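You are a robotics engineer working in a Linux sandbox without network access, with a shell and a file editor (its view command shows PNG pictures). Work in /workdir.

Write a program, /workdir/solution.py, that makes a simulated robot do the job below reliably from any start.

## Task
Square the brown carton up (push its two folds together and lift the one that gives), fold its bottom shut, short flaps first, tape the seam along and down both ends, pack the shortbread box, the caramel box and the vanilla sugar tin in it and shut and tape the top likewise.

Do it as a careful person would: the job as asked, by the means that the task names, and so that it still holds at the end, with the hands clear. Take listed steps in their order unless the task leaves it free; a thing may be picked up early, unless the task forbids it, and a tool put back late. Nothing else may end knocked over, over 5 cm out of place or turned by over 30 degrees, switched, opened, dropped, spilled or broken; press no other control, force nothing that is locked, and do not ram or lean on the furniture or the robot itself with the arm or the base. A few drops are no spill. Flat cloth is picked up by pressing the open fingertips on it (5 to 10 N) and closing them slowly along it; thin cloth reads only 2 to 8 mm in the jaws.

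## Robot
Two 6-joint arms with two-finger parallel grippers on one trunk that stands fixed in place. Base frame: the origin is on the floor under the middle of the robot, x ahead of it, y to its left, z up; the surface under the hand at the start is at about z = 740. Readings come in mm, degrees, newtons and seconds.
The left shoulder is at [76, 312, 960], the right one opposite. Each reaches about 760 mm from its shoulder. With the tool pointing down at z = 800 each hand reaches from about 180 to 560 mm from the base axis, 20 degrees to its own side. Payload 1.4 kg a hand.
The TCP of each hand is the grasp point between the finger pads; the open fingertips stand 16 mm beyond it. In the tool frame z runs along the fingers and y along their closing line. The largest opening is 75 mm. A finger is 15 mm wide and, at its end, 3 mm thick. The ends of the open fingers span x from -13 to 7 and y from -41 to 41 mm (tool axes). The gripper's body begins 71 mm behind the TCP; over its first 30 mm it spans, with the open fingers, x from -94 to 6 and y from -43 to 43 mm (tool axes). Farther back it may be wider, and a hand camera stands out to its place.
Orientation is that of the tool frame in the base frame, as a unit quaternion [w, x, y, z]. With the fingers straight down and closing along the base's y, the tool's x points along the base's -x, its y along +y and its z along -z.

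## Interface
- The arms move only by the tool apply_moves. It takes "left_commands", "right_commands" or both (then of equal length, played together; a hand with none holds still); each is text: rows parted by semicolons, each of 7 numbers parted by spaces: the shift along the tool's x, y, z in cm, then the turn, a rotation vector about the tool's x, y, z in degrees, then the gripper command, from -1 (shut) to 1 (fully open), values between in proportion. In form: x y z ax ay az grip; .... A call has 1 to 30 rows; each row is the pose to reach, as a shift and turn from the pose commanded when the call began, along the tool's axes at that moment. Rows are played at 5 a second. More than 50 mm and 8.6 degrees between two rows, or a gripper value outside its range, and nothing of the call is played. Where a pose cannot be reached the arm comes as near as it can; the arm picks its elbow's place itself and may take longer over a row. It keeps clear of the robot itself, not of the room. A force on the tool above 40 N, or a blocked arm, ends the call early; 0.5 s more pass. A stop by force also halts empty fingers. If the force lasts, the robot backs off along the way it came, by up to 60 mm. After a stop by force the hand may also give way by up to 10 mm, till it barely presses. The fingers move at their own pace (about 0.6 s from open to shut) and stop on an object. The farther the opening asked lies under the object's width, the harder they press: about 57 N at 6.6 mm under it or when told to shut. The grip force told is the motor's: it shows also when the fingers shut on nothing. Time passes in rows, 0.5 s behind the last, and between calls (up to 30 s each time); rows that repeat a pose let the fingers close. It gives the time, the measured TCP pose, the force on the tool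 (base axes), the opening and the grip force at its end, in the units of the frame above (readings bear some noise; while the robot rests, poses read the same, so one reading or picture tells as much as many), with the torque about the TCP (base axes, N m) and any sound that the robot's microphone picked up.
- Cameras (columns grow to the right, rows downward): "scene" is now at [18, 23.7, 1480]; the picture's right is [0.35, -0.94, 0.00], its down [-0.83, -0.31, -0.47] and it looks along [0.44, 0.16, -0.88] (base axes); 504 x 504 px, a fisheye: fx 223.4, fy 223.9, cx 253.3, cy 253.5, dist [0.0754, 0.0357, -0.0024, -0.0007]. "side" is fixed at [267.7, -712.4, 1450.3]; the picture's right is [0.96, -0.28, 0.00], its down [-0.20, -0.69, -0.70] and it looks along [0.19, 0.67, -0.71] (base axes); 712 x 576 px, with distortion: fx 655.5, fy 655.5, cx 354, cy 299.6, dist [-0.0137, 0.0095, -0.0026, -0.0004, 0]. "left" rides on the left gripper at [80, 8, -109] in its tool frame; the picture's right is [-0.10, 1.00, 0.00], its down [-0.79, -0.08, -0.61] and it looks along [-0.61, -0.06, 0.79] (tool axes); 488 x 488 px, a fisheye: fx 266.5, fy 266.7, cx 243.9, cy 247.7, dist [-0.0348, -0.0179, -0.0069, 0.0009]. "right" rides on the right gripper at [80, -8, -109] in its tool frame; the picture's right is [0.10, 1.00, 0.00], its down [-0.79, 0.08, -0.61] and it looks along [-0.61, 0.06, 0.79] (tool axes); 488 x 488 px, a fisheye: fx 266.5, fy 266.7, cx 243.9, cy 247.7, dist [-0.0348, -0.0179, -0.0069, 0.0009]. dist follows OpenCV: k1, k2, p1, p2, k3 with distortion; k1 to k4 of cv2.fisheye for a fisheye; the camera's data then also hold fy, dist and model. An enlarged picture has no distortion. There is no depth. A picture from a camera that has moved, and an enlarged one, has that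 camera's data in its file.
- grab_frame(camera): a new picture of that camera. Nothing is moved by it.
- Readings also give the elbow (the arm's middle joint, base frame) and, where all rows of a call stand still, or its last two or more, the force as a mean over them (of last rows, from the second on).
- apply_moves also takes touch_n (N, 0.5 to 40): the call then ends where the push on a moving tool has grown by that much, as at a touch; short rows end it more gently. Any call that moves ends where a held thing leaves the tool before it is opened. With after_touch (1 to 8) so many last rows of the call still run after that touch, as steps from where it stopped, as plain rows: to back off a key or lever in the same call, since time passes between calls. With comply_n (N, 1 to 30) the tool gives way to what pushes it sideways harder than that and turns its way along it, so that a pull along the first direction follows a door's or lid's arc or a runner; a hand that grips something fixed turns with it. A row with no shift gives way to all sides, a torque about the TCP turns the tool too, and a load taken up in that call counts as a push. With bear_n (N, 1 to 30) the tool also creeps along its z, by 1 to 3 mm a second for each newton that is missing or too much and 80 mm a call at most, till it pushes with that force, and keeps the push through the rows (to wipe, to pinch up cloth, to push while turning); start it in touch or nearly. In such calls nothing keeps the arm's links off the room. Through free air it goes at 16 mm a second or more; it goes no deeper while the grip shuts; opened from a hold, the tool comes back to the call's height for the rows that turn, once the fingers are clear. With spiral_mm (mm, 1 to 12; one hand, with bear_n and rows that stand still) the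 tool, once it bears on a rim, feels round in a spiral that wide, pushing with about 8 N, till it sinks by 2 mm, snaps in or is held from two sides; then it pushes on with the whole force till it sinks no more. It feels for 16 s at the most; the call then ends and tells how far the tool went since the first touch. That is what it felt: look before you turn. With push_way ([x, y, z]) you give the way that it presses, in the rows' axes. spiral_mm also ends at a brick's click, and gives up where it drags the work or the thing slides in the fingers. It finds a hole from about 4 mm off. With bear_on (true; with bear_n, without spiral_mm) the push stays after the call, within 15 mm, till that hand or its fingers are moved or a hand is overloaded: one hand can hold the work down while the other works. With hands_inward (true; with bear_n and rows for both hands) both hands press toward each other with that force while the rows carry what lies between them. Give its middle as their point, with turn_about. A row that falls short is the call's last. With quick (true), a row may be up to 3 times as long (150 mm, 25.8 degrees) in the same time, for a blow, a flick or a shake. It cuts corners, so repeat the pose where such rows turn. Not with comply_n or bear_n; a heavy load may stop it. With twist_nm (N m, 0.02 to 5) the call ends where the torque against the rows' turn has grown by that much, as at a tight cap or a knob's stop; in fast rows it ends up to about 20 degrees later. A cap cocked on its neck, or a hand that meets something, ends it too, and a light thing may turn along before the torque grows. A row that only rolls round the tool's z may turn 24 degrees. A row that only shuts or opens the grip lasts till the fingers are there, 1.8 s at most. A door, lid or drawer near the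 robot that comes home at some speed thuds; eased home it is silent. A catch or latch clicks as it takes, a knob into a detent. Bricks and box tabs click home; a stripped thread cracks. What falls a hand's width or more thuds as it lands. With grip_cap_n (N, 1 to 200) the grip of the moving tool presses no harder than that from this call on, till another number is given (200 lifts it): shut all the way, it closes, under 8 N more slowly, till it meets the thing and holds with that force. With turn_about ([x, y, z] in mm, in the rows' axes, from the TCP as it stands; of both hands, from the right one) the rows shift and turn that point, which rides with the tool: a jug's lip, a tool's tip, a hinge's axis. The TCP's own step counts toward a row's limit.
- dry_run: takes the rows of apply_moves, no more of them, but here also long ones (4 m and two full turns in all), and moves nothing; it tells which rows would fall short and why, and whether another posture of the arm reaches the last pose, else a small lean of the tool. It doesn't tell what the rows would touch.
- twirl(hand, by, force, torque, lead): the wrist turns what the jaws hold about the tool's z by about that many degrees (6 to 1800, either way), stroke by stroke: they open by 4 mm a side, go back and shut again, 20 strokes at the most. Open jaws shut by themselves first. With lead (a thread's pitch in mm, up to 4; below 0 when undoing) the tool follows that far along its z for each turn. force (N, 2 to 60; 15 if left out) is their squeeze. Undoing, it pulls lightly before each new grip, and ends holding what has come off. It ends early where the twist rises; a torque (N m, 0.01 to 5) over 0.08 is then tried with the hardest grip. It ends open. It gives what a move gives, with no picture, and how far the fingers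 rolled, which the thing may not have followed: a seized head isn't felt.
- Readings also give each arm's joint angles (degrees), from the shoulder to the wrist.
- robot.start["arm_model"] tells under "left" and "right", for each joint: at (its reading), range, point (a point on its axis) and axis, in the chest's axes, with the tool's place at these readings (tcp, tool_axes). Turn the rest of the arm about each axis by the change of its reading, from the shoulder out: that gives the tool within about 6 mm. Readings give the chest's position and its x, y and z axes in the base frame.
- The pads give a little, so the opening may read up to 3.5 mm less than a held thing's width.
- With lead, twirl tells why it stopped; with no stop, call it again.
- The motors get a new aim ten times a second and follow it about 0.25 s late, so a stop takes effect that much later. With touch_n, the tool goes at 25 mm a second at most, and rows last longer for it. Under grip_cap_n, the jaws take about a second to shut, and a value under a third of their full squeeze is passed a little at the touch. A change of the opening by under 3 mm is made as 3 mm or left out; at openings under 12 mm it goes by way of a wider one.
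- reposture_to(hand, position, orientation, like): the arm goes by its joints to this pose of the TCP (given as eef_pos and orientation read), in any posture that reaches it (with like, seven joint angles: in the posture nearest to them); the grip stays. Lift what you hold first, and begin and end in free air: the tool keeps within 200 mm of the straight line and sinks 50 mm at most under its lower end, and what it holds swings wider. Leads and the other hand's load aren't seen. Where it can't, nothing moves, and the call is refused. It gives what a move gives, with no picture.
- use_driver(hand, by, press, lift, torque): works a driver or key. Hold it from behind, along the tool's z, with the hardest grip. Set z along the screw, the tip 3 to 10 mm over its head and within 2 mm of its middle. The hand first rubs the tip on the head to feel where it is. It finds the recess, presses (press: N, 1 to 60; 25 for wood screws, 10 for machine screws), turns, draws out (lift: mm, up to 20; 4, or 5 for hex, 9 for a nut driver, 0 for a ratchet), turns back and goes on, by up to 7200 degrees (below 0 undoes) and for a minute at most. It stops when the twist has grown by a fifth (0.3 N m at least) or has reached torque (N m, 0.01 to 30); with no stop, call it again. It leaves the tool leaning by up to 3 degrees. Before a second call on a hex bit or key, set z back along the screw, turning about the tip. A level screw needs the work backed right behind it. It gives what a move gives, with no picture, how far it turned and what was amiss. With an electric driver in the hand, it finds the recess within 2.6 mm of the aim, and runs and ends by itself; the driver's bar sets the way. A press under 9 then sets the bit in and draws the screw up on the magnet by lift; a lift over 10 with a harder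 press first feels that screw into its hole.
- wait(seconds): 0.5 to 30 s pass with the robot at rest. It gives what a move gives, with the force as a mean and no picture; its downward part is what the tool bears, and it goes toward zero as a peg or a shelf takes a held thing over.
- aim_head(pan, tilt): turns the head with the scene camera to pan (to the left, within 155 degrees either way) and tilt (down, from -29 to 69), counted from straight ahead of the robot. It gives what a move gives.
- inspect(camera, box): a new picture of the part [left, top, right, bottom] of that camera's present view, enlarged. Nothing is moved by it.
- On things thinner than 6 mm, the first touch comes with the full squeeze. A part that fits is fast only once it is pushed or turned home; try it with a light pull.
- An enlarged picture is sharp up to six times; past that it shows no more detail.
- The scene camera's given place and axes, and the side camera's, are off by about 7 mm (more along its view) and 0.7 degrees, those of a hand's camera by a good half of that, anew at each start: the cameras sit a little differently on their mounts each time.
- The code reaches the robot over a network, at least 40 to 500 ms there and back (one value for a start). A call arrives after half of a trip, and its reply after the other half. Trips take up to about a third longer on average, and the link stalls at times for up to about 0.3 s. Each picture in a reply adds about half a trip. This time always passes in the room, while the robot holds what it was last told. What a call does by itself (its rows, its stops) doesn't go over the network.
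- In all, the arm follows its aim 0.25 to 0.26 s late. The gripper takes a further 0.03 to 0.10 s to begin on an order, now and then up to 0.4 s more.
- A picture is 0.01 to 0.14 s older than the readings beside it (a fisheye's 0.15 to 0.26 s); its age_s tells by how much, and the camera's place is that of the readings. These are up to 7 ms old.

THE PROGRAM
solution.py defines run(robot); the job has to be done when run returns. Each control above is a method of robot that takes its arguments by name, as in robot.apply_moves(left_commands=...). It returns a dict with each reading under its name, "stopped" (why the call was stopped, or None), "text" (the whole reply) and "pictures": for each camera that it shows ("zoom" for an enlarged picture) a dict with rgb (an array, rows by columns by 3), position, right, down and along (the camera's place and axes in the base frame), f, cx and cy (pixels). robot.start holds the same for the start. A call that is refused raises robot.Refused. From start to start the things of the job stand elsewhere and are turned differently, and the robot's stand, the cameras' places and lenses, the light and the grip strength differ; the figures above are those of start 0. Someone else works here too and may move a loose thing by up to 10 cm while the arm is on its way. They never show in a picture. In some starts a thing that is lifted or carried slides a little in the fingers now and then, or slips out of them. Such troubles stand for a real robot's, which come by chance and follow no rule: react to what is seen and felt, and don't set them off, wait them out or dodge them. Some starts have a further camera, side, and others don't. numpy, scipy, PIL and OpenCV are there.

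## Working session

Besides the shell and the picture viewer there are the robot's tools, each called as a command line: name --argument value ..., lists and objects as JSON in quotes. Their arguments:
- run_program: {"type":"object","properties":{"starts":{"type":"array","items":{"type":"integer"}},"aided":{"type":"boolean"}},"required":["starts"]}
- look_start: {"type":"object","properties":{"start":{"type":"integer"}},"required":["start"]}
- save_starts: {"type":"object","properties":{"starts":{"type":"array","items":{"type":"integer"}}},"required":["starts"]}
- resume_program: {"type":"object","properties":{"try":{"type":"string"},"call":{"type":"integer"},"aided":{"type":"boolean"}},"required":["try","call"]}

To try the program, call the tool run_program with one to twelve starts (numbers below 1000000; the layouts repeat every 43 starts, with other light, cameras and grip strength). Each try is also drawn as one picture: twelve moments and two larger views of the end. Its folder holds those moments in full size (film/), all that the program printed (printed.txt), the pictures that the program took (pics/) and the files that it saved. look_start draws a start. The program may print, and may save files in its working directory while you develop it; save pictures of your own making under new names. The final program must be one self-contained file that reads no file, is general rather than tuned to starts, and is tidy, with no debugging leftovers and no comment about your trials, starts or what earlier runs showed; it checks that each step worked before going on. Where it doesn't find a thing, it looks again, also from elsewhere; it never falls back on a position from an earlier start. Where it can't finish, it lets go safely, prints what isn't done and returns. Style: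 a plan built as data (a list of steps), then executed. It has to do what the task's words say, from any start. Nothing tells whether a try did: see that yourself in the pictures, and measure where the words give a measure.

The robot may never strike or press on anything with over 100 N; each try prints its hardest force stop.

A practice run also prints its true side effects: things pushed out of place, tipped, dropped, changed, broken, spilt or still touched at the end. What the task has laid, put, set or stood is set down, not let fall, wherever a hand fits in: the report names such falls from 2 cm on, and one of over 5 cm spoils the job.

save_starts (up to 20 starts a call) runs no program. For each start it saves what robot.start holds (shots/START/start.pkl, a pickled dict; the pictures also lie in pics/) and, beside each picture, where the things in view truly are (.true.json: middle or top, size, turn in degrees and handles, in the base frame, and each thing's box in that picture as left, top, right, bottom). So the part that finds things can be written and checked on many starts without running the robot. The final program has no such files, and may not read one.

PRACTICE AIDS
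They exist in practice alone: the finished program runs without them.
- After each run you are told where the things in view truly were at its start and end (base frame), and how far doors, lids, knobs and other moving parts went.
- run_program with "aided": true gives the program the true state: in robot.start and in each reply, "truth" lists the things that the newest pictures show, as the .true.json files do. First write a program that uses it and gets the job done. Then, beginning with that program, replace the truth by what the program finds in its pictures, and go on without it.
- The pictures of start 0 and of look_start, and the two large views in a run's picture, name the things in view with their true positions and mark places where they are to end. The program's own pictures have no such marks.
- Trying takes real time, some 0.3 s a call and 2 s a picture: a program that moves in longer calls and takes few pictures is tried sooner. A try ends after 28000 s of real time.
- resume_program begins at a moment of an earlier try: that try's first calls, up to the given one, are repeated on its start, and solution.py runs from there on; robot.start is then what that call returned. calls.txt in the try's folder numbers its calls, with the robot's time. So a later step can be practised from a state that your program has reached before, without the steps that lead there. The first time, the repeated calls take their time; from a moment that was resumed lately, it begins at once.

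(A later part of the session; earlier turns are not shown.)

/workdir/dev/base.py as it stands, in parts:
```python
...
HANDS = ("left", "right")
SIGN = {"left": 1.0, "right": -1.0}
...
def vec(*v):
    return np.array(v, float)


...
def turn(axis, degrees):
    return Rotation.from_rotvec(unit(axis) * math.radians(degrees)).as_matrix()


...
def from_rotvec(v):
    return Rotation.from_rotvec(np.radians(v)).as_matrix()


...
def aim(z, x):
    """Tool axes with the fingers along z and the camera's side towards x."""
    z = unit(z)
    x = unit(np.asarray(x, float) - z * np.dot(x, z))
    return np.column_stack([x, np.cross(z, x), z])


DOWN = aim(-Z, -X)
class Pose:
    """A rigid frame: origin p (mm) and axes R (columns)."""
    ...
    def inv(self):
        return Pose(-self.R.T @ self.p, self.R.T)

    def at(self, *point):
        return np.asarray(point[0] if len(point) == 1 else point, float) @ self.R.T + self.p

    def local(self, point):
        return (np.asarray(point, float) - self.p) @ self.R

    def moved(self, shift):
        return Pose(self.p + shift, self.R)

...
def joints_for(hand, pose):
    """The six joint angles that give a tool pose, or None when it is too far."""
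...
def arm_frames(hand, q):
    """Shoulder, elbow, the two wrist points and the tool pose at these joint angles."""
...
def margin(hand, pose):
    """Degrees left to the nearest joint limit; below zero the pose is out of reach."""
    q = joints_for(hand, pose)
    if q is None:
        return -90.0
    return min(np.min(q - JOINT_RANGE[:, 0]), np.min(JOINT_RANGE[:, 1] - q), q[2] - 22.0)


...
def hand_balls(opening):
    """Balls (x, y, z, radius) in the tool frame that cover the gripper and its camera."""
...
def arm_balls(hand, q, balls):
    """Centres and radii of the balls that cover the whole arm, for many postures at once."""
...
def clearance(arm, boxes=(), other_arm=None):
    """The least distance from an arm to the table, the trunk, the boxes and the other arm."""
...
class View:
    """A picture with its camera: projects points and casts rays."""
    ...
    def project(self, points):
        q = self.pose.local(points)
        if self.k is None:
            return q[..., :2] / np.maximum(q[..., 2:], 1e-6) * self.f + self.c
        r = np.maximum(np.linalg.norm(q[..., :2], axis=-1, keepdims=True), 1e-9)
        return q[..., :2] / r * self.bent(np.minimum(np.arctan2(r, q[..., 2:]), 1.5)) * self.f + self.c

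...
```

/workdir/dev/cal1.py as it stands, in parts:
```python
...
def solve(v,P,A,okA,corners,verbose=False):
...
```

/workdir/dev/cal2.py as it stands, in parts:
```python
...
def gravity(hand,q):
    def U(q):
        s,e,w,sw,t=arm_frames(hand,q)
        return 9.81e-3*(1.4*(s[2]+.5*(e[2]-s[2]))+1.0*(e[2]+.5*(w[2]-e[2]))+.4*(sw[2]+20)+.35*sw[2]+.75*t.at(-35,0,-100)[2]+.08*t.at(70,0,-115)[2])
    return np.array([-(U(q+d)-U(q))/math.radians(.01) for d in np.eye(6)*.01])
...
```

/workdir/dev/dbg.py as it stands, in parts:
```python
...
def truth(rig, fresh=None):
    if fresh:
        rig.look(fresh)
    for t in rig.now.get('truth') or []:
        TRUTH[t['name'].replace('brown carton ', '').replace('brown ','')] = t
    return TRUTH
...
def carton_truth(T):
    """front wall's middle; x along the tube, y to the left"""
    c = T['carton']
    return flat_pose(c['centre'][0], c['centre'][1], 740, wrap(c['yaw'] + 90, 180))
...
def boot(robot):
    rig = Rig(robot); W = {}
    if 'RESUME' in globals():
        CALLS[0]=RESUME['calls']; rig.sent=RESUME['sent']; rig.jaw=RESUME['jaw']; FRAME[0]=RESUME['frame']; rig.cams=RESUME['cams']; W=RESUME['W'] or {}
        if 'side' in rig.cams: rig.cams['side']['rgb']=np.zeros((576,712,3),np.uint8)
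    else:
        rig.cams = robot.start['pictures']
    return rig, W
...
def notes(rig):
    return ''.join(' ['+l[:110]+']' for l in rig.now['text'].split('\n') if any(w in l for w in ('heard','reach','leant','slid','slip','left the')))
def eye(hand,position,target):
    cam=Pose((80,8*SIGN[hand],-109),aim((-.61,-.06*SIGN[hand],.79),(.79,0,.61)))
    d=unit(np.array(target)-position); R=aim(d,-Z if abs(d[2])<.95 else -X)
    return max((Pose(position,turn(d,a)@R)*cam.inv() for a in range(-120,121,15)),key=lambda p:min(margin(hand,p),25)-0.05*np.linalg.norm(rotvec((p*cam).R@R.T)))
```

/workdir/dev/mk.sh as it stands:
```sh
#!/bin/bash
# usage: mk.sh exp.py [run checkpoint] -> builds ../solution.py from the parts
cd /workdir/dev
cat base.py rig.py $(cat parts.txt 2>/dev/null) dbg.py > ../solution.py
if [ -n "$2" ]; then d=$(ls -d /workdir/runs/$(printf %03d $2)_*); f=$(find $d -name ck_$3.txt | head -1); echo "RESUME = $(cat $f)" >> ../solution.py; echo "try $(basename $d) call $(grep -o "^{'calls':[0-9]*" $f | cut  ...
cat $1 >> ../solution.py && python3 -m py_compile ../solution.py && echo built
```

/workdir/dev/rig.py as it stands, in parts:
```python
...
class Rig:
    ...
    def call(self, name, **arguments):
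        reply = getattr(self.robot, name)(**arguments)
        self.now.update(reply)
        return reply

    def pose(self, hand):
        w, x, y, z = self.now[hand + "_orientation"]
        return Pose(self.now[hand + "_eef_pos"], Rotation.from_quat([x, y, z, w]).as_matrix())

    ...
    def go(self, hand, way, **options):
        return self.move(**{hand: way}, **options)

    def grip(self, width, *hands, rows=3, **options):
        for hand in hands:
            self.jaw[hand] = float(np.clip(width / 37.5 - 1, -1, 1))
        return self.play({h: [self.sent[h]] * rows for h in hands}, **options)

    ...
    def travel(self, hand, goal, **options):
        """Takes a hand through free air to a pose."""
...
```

View /tmp/a.png

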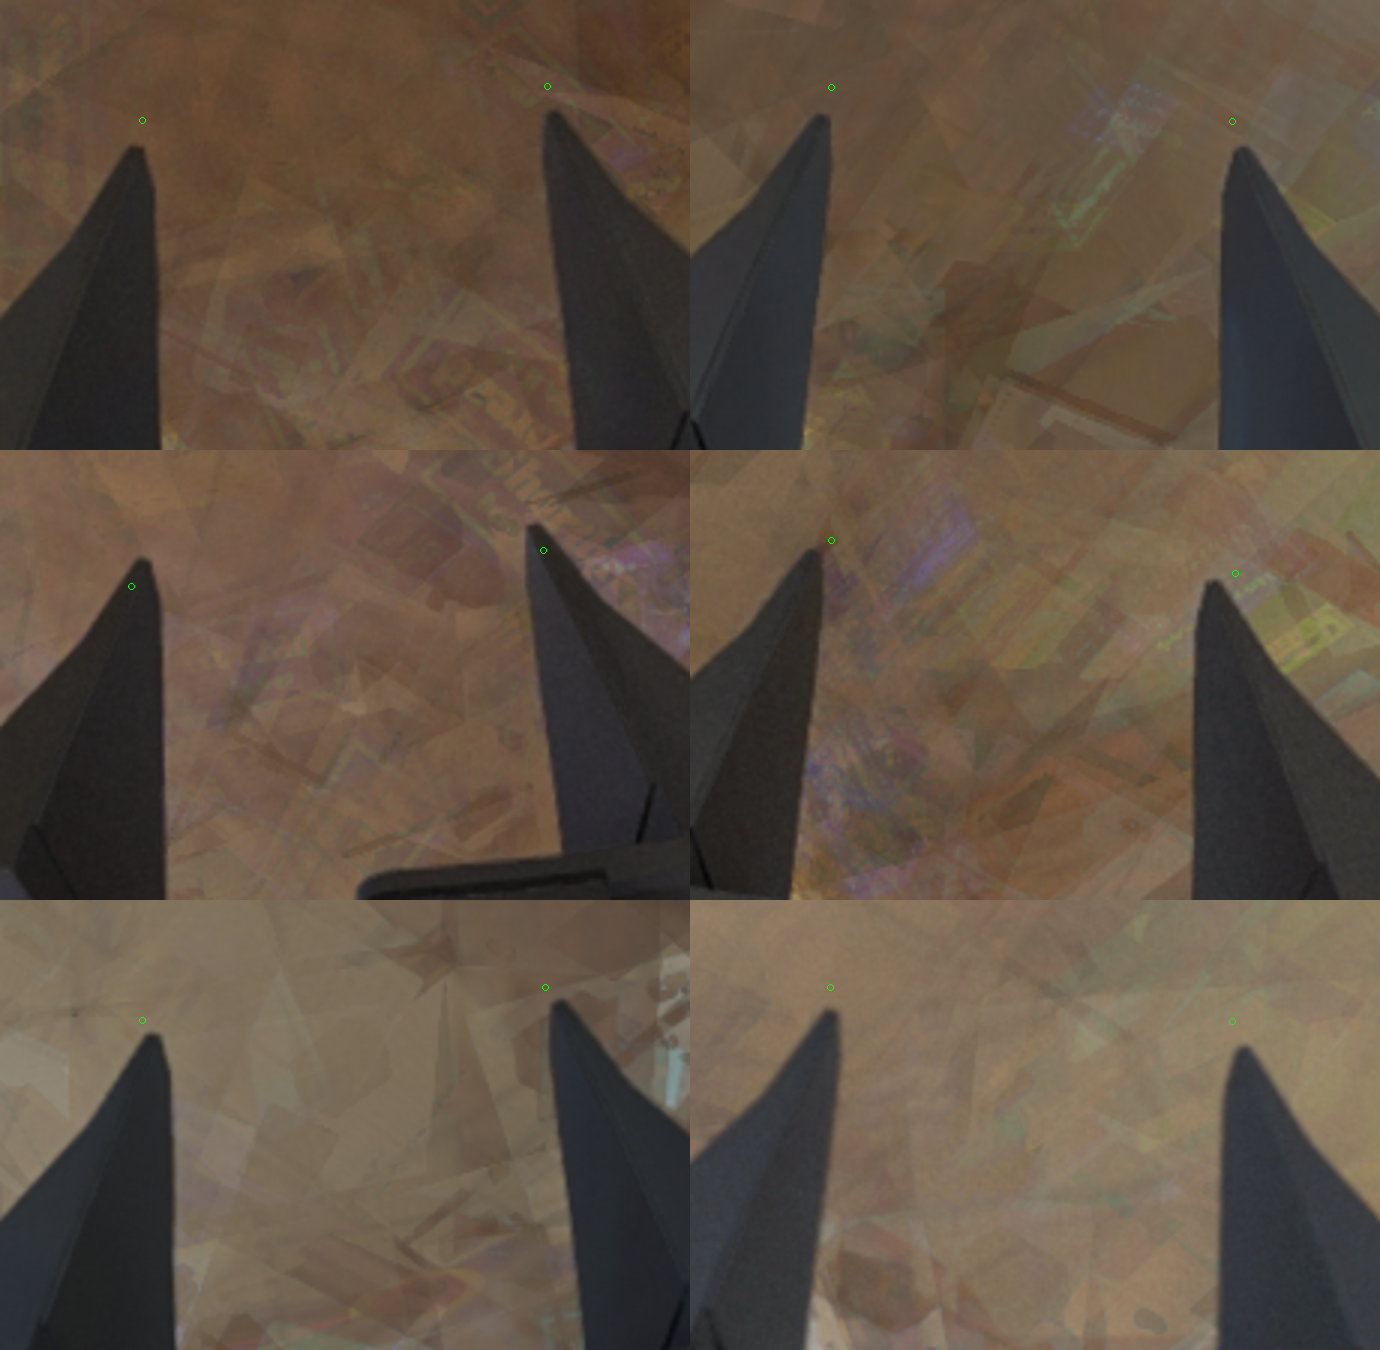

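```bash
cd /workdir/dev; cat > t13.py <<'EOF'
from cal2 import *
rng=np.random.default_rng(0); h='left'; M=Pose((80,8,-109),aim((-.61,-.06,.79),(-.1,1,0)))
boxes=[(Pose((450,0,780)),vec(300,700,40)),(Pose((720,0,890)),vec(220,700,150))]
G=np.array([(x,y,745) for x in range(300,600,45) for y in range(-300,330,45)],float)
def campose(q,x): 
    dq=x[:6]+np.r_[0,x[6:9]*gravity(h,q)[1:4],0,0]; t=arm_frames(h,q+dq)[4]
    R=from_rotvec(x[9:12]); m=Pose(vec(0,0,16)+R@(M.p-vec(0,0,16))+x[12:15],R@M.R)
    return Pose(x[15:18],from_rotvec(x[18:21]))*t*m
def proj(P,pts):
    q=P.local(pts); r=np.linalg.norm(q[:,:2],axis=1,keepdims=True); return q[:,:2]/r*np.arctan2(r,q[:,2:])*266
prior=np.r_[1,1,1,3,3,3,.15,.15,.4,.5,.5,.5,1,1,1,7,7,2,.3,.3,.7]
C=[]
while len(C)<500:
    q=rng.uniform((-20,-30,40,-40,30,-105),(70,55,150,80,150,105)).round(); P=arm_frames(h,q)[4]
    if margin(h,P)<8 or clearance(arm_balls(h,q,hand_balls(75)),boxes)[0]<25: continue
    c=campose(q,np.zeros(21)); uv=proj(c,G); d=np.linalg.norm(G-c.p,axis=1)
    ok=(np.linalg.norm(uv,axis=1)<230)&~((uv[:,1]>-50+np.maximum(abs(uv[:,0])-90,0)*1.2)&(abs(uv[:,0])<175))&((c.p[2]-745)/d>.5)
    if ok.sum()<34: continue
    J=np.array([(proj(campose(q,e*1e-3),G[ok])-uv[ok]).ravel()*1e3 for e in np.diag(prior)]).T
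    C.append((q,J.T@J/3.0**2,ok.sum()))
W=[]
while len(W)<80:
    R=from_rotvec(rng.normal(size=3)*(25,25,50))@DOWN; P=Pose(rng.uniform((300,-200,760),(550,350,980)),R)
    if margin(h,P)>5:
        q=joints_for(h,P); f=lambda x:(campose(q,np.r_[x[:9],np.zeros(6),x[15:]])*M.inv()).at(0,0,16)
        W.append(np.array([(f(e*1e-3)-f(0*e))*1e3 for e in np.diag(prior)]).T)
Q=sum(w.T@w for w in W)/len(W); I=np.eye(21); sel=[]
for n in range(10):
    k=min(range(len(C)),key=lambda k:np.trace(np.linalg.solve(I+C[k][1],Q))+1e3*(k in sel)); sel.append(k); I=I+C[k][1]; print(C[k][0],C[k][2],arm_frames(h,C[k][0])[4].p,np.sqrt(np.trace(np.linalg.solve(I,Q))).round(2))
qs=[C[k][0] for k in sel]; cur=vec(-60,0,90,70,90,0); out=[]
while qs:
    i=min(range(len(qs)),key=lambda i:np.linalg.norm(qs[i]-cur)); cur=qs.pop(i); out.append(tuple(int(a) for a in cur))
print(out)
EOF
time python3 t13.py
```

```text
[ 45.  38.  75.  65. 113.  -9.] 42 [390.4  70.5 901.8] 6.07
[-12.   5. 135.  25.  36.  48.] 46 [342.  202.7 925.9] 3.51
[54. 51. 49. 62. 95. 40.] 43 [ 354.4 -128.4  902. ] 2.62
[ 20. -17. 149.   7.  90.  78.] 40 [342.  151.6 905.8] 2.08
[ 67.  11. 118.  48. 114. -94.] 55 [281.3  54.4 904. ] 1.77
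[ 54.  22. 107.  48. 144.  19.] 37 [347.2 119.2 912. ] 1.6
[ 17. -26. 146.  -3.  41.  58.] 59 [ 278.1   76.5 1035.6] 1.47
[ -4.  16. 107.  75.  40. -28.] 36 [300.6 202.4 955.6] 1.37
[ 56. -26.  98.  78.  99.  16.] 91 [ 184.7  140.2 1100.9] 1.28
[ 31.  -1. 123.  19. 129. -31.] 35 [418.3 227.3 974.4] 1.21
[(-4, 16, 107, 75, 40, -28), (-12, 5, 135, 25, 36, 48), (17, -26, 146, -3, 41, 58), (20, -17, 149, 7, 90, 78), (54, 22, 107, 48, 144, 19), (45, 38, 75, 65, 113, -9), (54, 51, 49, 62, 95, 40), (56, -26, 98, 78, 99, 16), (31, -1, 123, 19, 129, -31), (67, 11, 118, 48, 114, -94)]
real	0m29.283s
user	0m28.841s
sys	0m0.080s
```

```bash
cd /workdir/dev; cat > e.py <<'EOF'
POSTURES=[(-4, 16, 107, 75, 40, -28), (-12, 5, 135, 25, 36, 48), (17, -26, 146, -3, 41, 58), (20, -17, 149, 7, 90, 78), (54, 22, 107, 48, 144, 19), (45, 38, 75, 65, 113, -9), (54, 51, 49, 62, 95, 40), (56, -26, 98, 78, 99, 16), (31, -1, 123, 19, 129, -31), (67, 11, 118, 48, 114, -94)]
def run(robot):
    import pickle
    rig,W=boot(robot); D=dict(start={k:v for k,v in robot.start.items() if k!='pictures'},survey=[],close={},hands=[],touch=[])
    rig.boxes['stuff']=(Pose((450,0,780)),vec(300,700,40)); rig.boxes['leaf']=(Pose((720,0,890)),vec(220,700,150))
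    park={h:Pose((200,SIGN[h]*560,1000),turn(Z,SIGN[h]*60)@DOWN) for h in HANDS}
    for h in HANDS: rig.travel(h,park[h])
    rig.call('aim_head',pan=0,tilt=58); D['scene']=rig.call('grab_frame',camera='scene')['pictures']['scene']; v=View(D['scene']); T=truth(rig); D['truth']=dict(T)
    def z(p,r):
        uv=v.project(vec(*p)); return rig.call('inspect',camera='scene',box=[int(a) for a in (uv[0]-r,uv[1]-r,uv[0]+r,uv[1]+r)])['pictures']['zoom']
    for p in ((450,-120,740),(450,270,740),(450,-480,740)): D['survey'].append(z(p,88))
    D['close']['gun']=z(T['red tape gun']['centre'],58); D['close']['goods']=z(T['caramel box']['centre'],52)
    C=carton_truth(T)
    for h in HANDS:
        for q in POSTURES:
            try: rig.travel(h,arm_frames(h,vec(*q))[4])
            except Trouble as e: print(e,q,notes(rig),rig.now['stopped']); continue
            rig.call('wait',seconds=0.5); pic=rig.call('grab_frame',camera=h)['pictures'][h]; D['hands'].append((h,pic,rig.pose(h).p,rig.pose(h).R))
        rig.grip(0,h,rows=1)
        P=Pose(C.at(-20,128 if h=='left' else -276,16),C.R@turn(X,-35 if h=='left' else 0)@DOWN); P=P.moved(-P.at(0,0,16)+C.at(-20,128 if h=='left' else -276,0))
        b=rig.boxes.pop('stuff'); l=rig.boxes.pop('leaf')
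        try:
            rig.travel(h,P.moved(130*Z)); rig.go(h,P.moved(25*Z)); rig.go(h,P.moved(-20*Z),step=4,touch_n=4); D['touch'].append((h,rig.pose(h).p,rig.pose(h).R)); rig.go(h,P.moved(130*Z))
        except Trouble as e: print(e,'touch')
        rig.travel(h,park[h]); rig.boxes.update(stuff=b,leaf=l)
    rig.call('aim_head',pan=150,tilt=0)
    pickle.dump(D,open('cal.pkl','wb'))
EOF
./mk.sh e.py
```

```text
built
```

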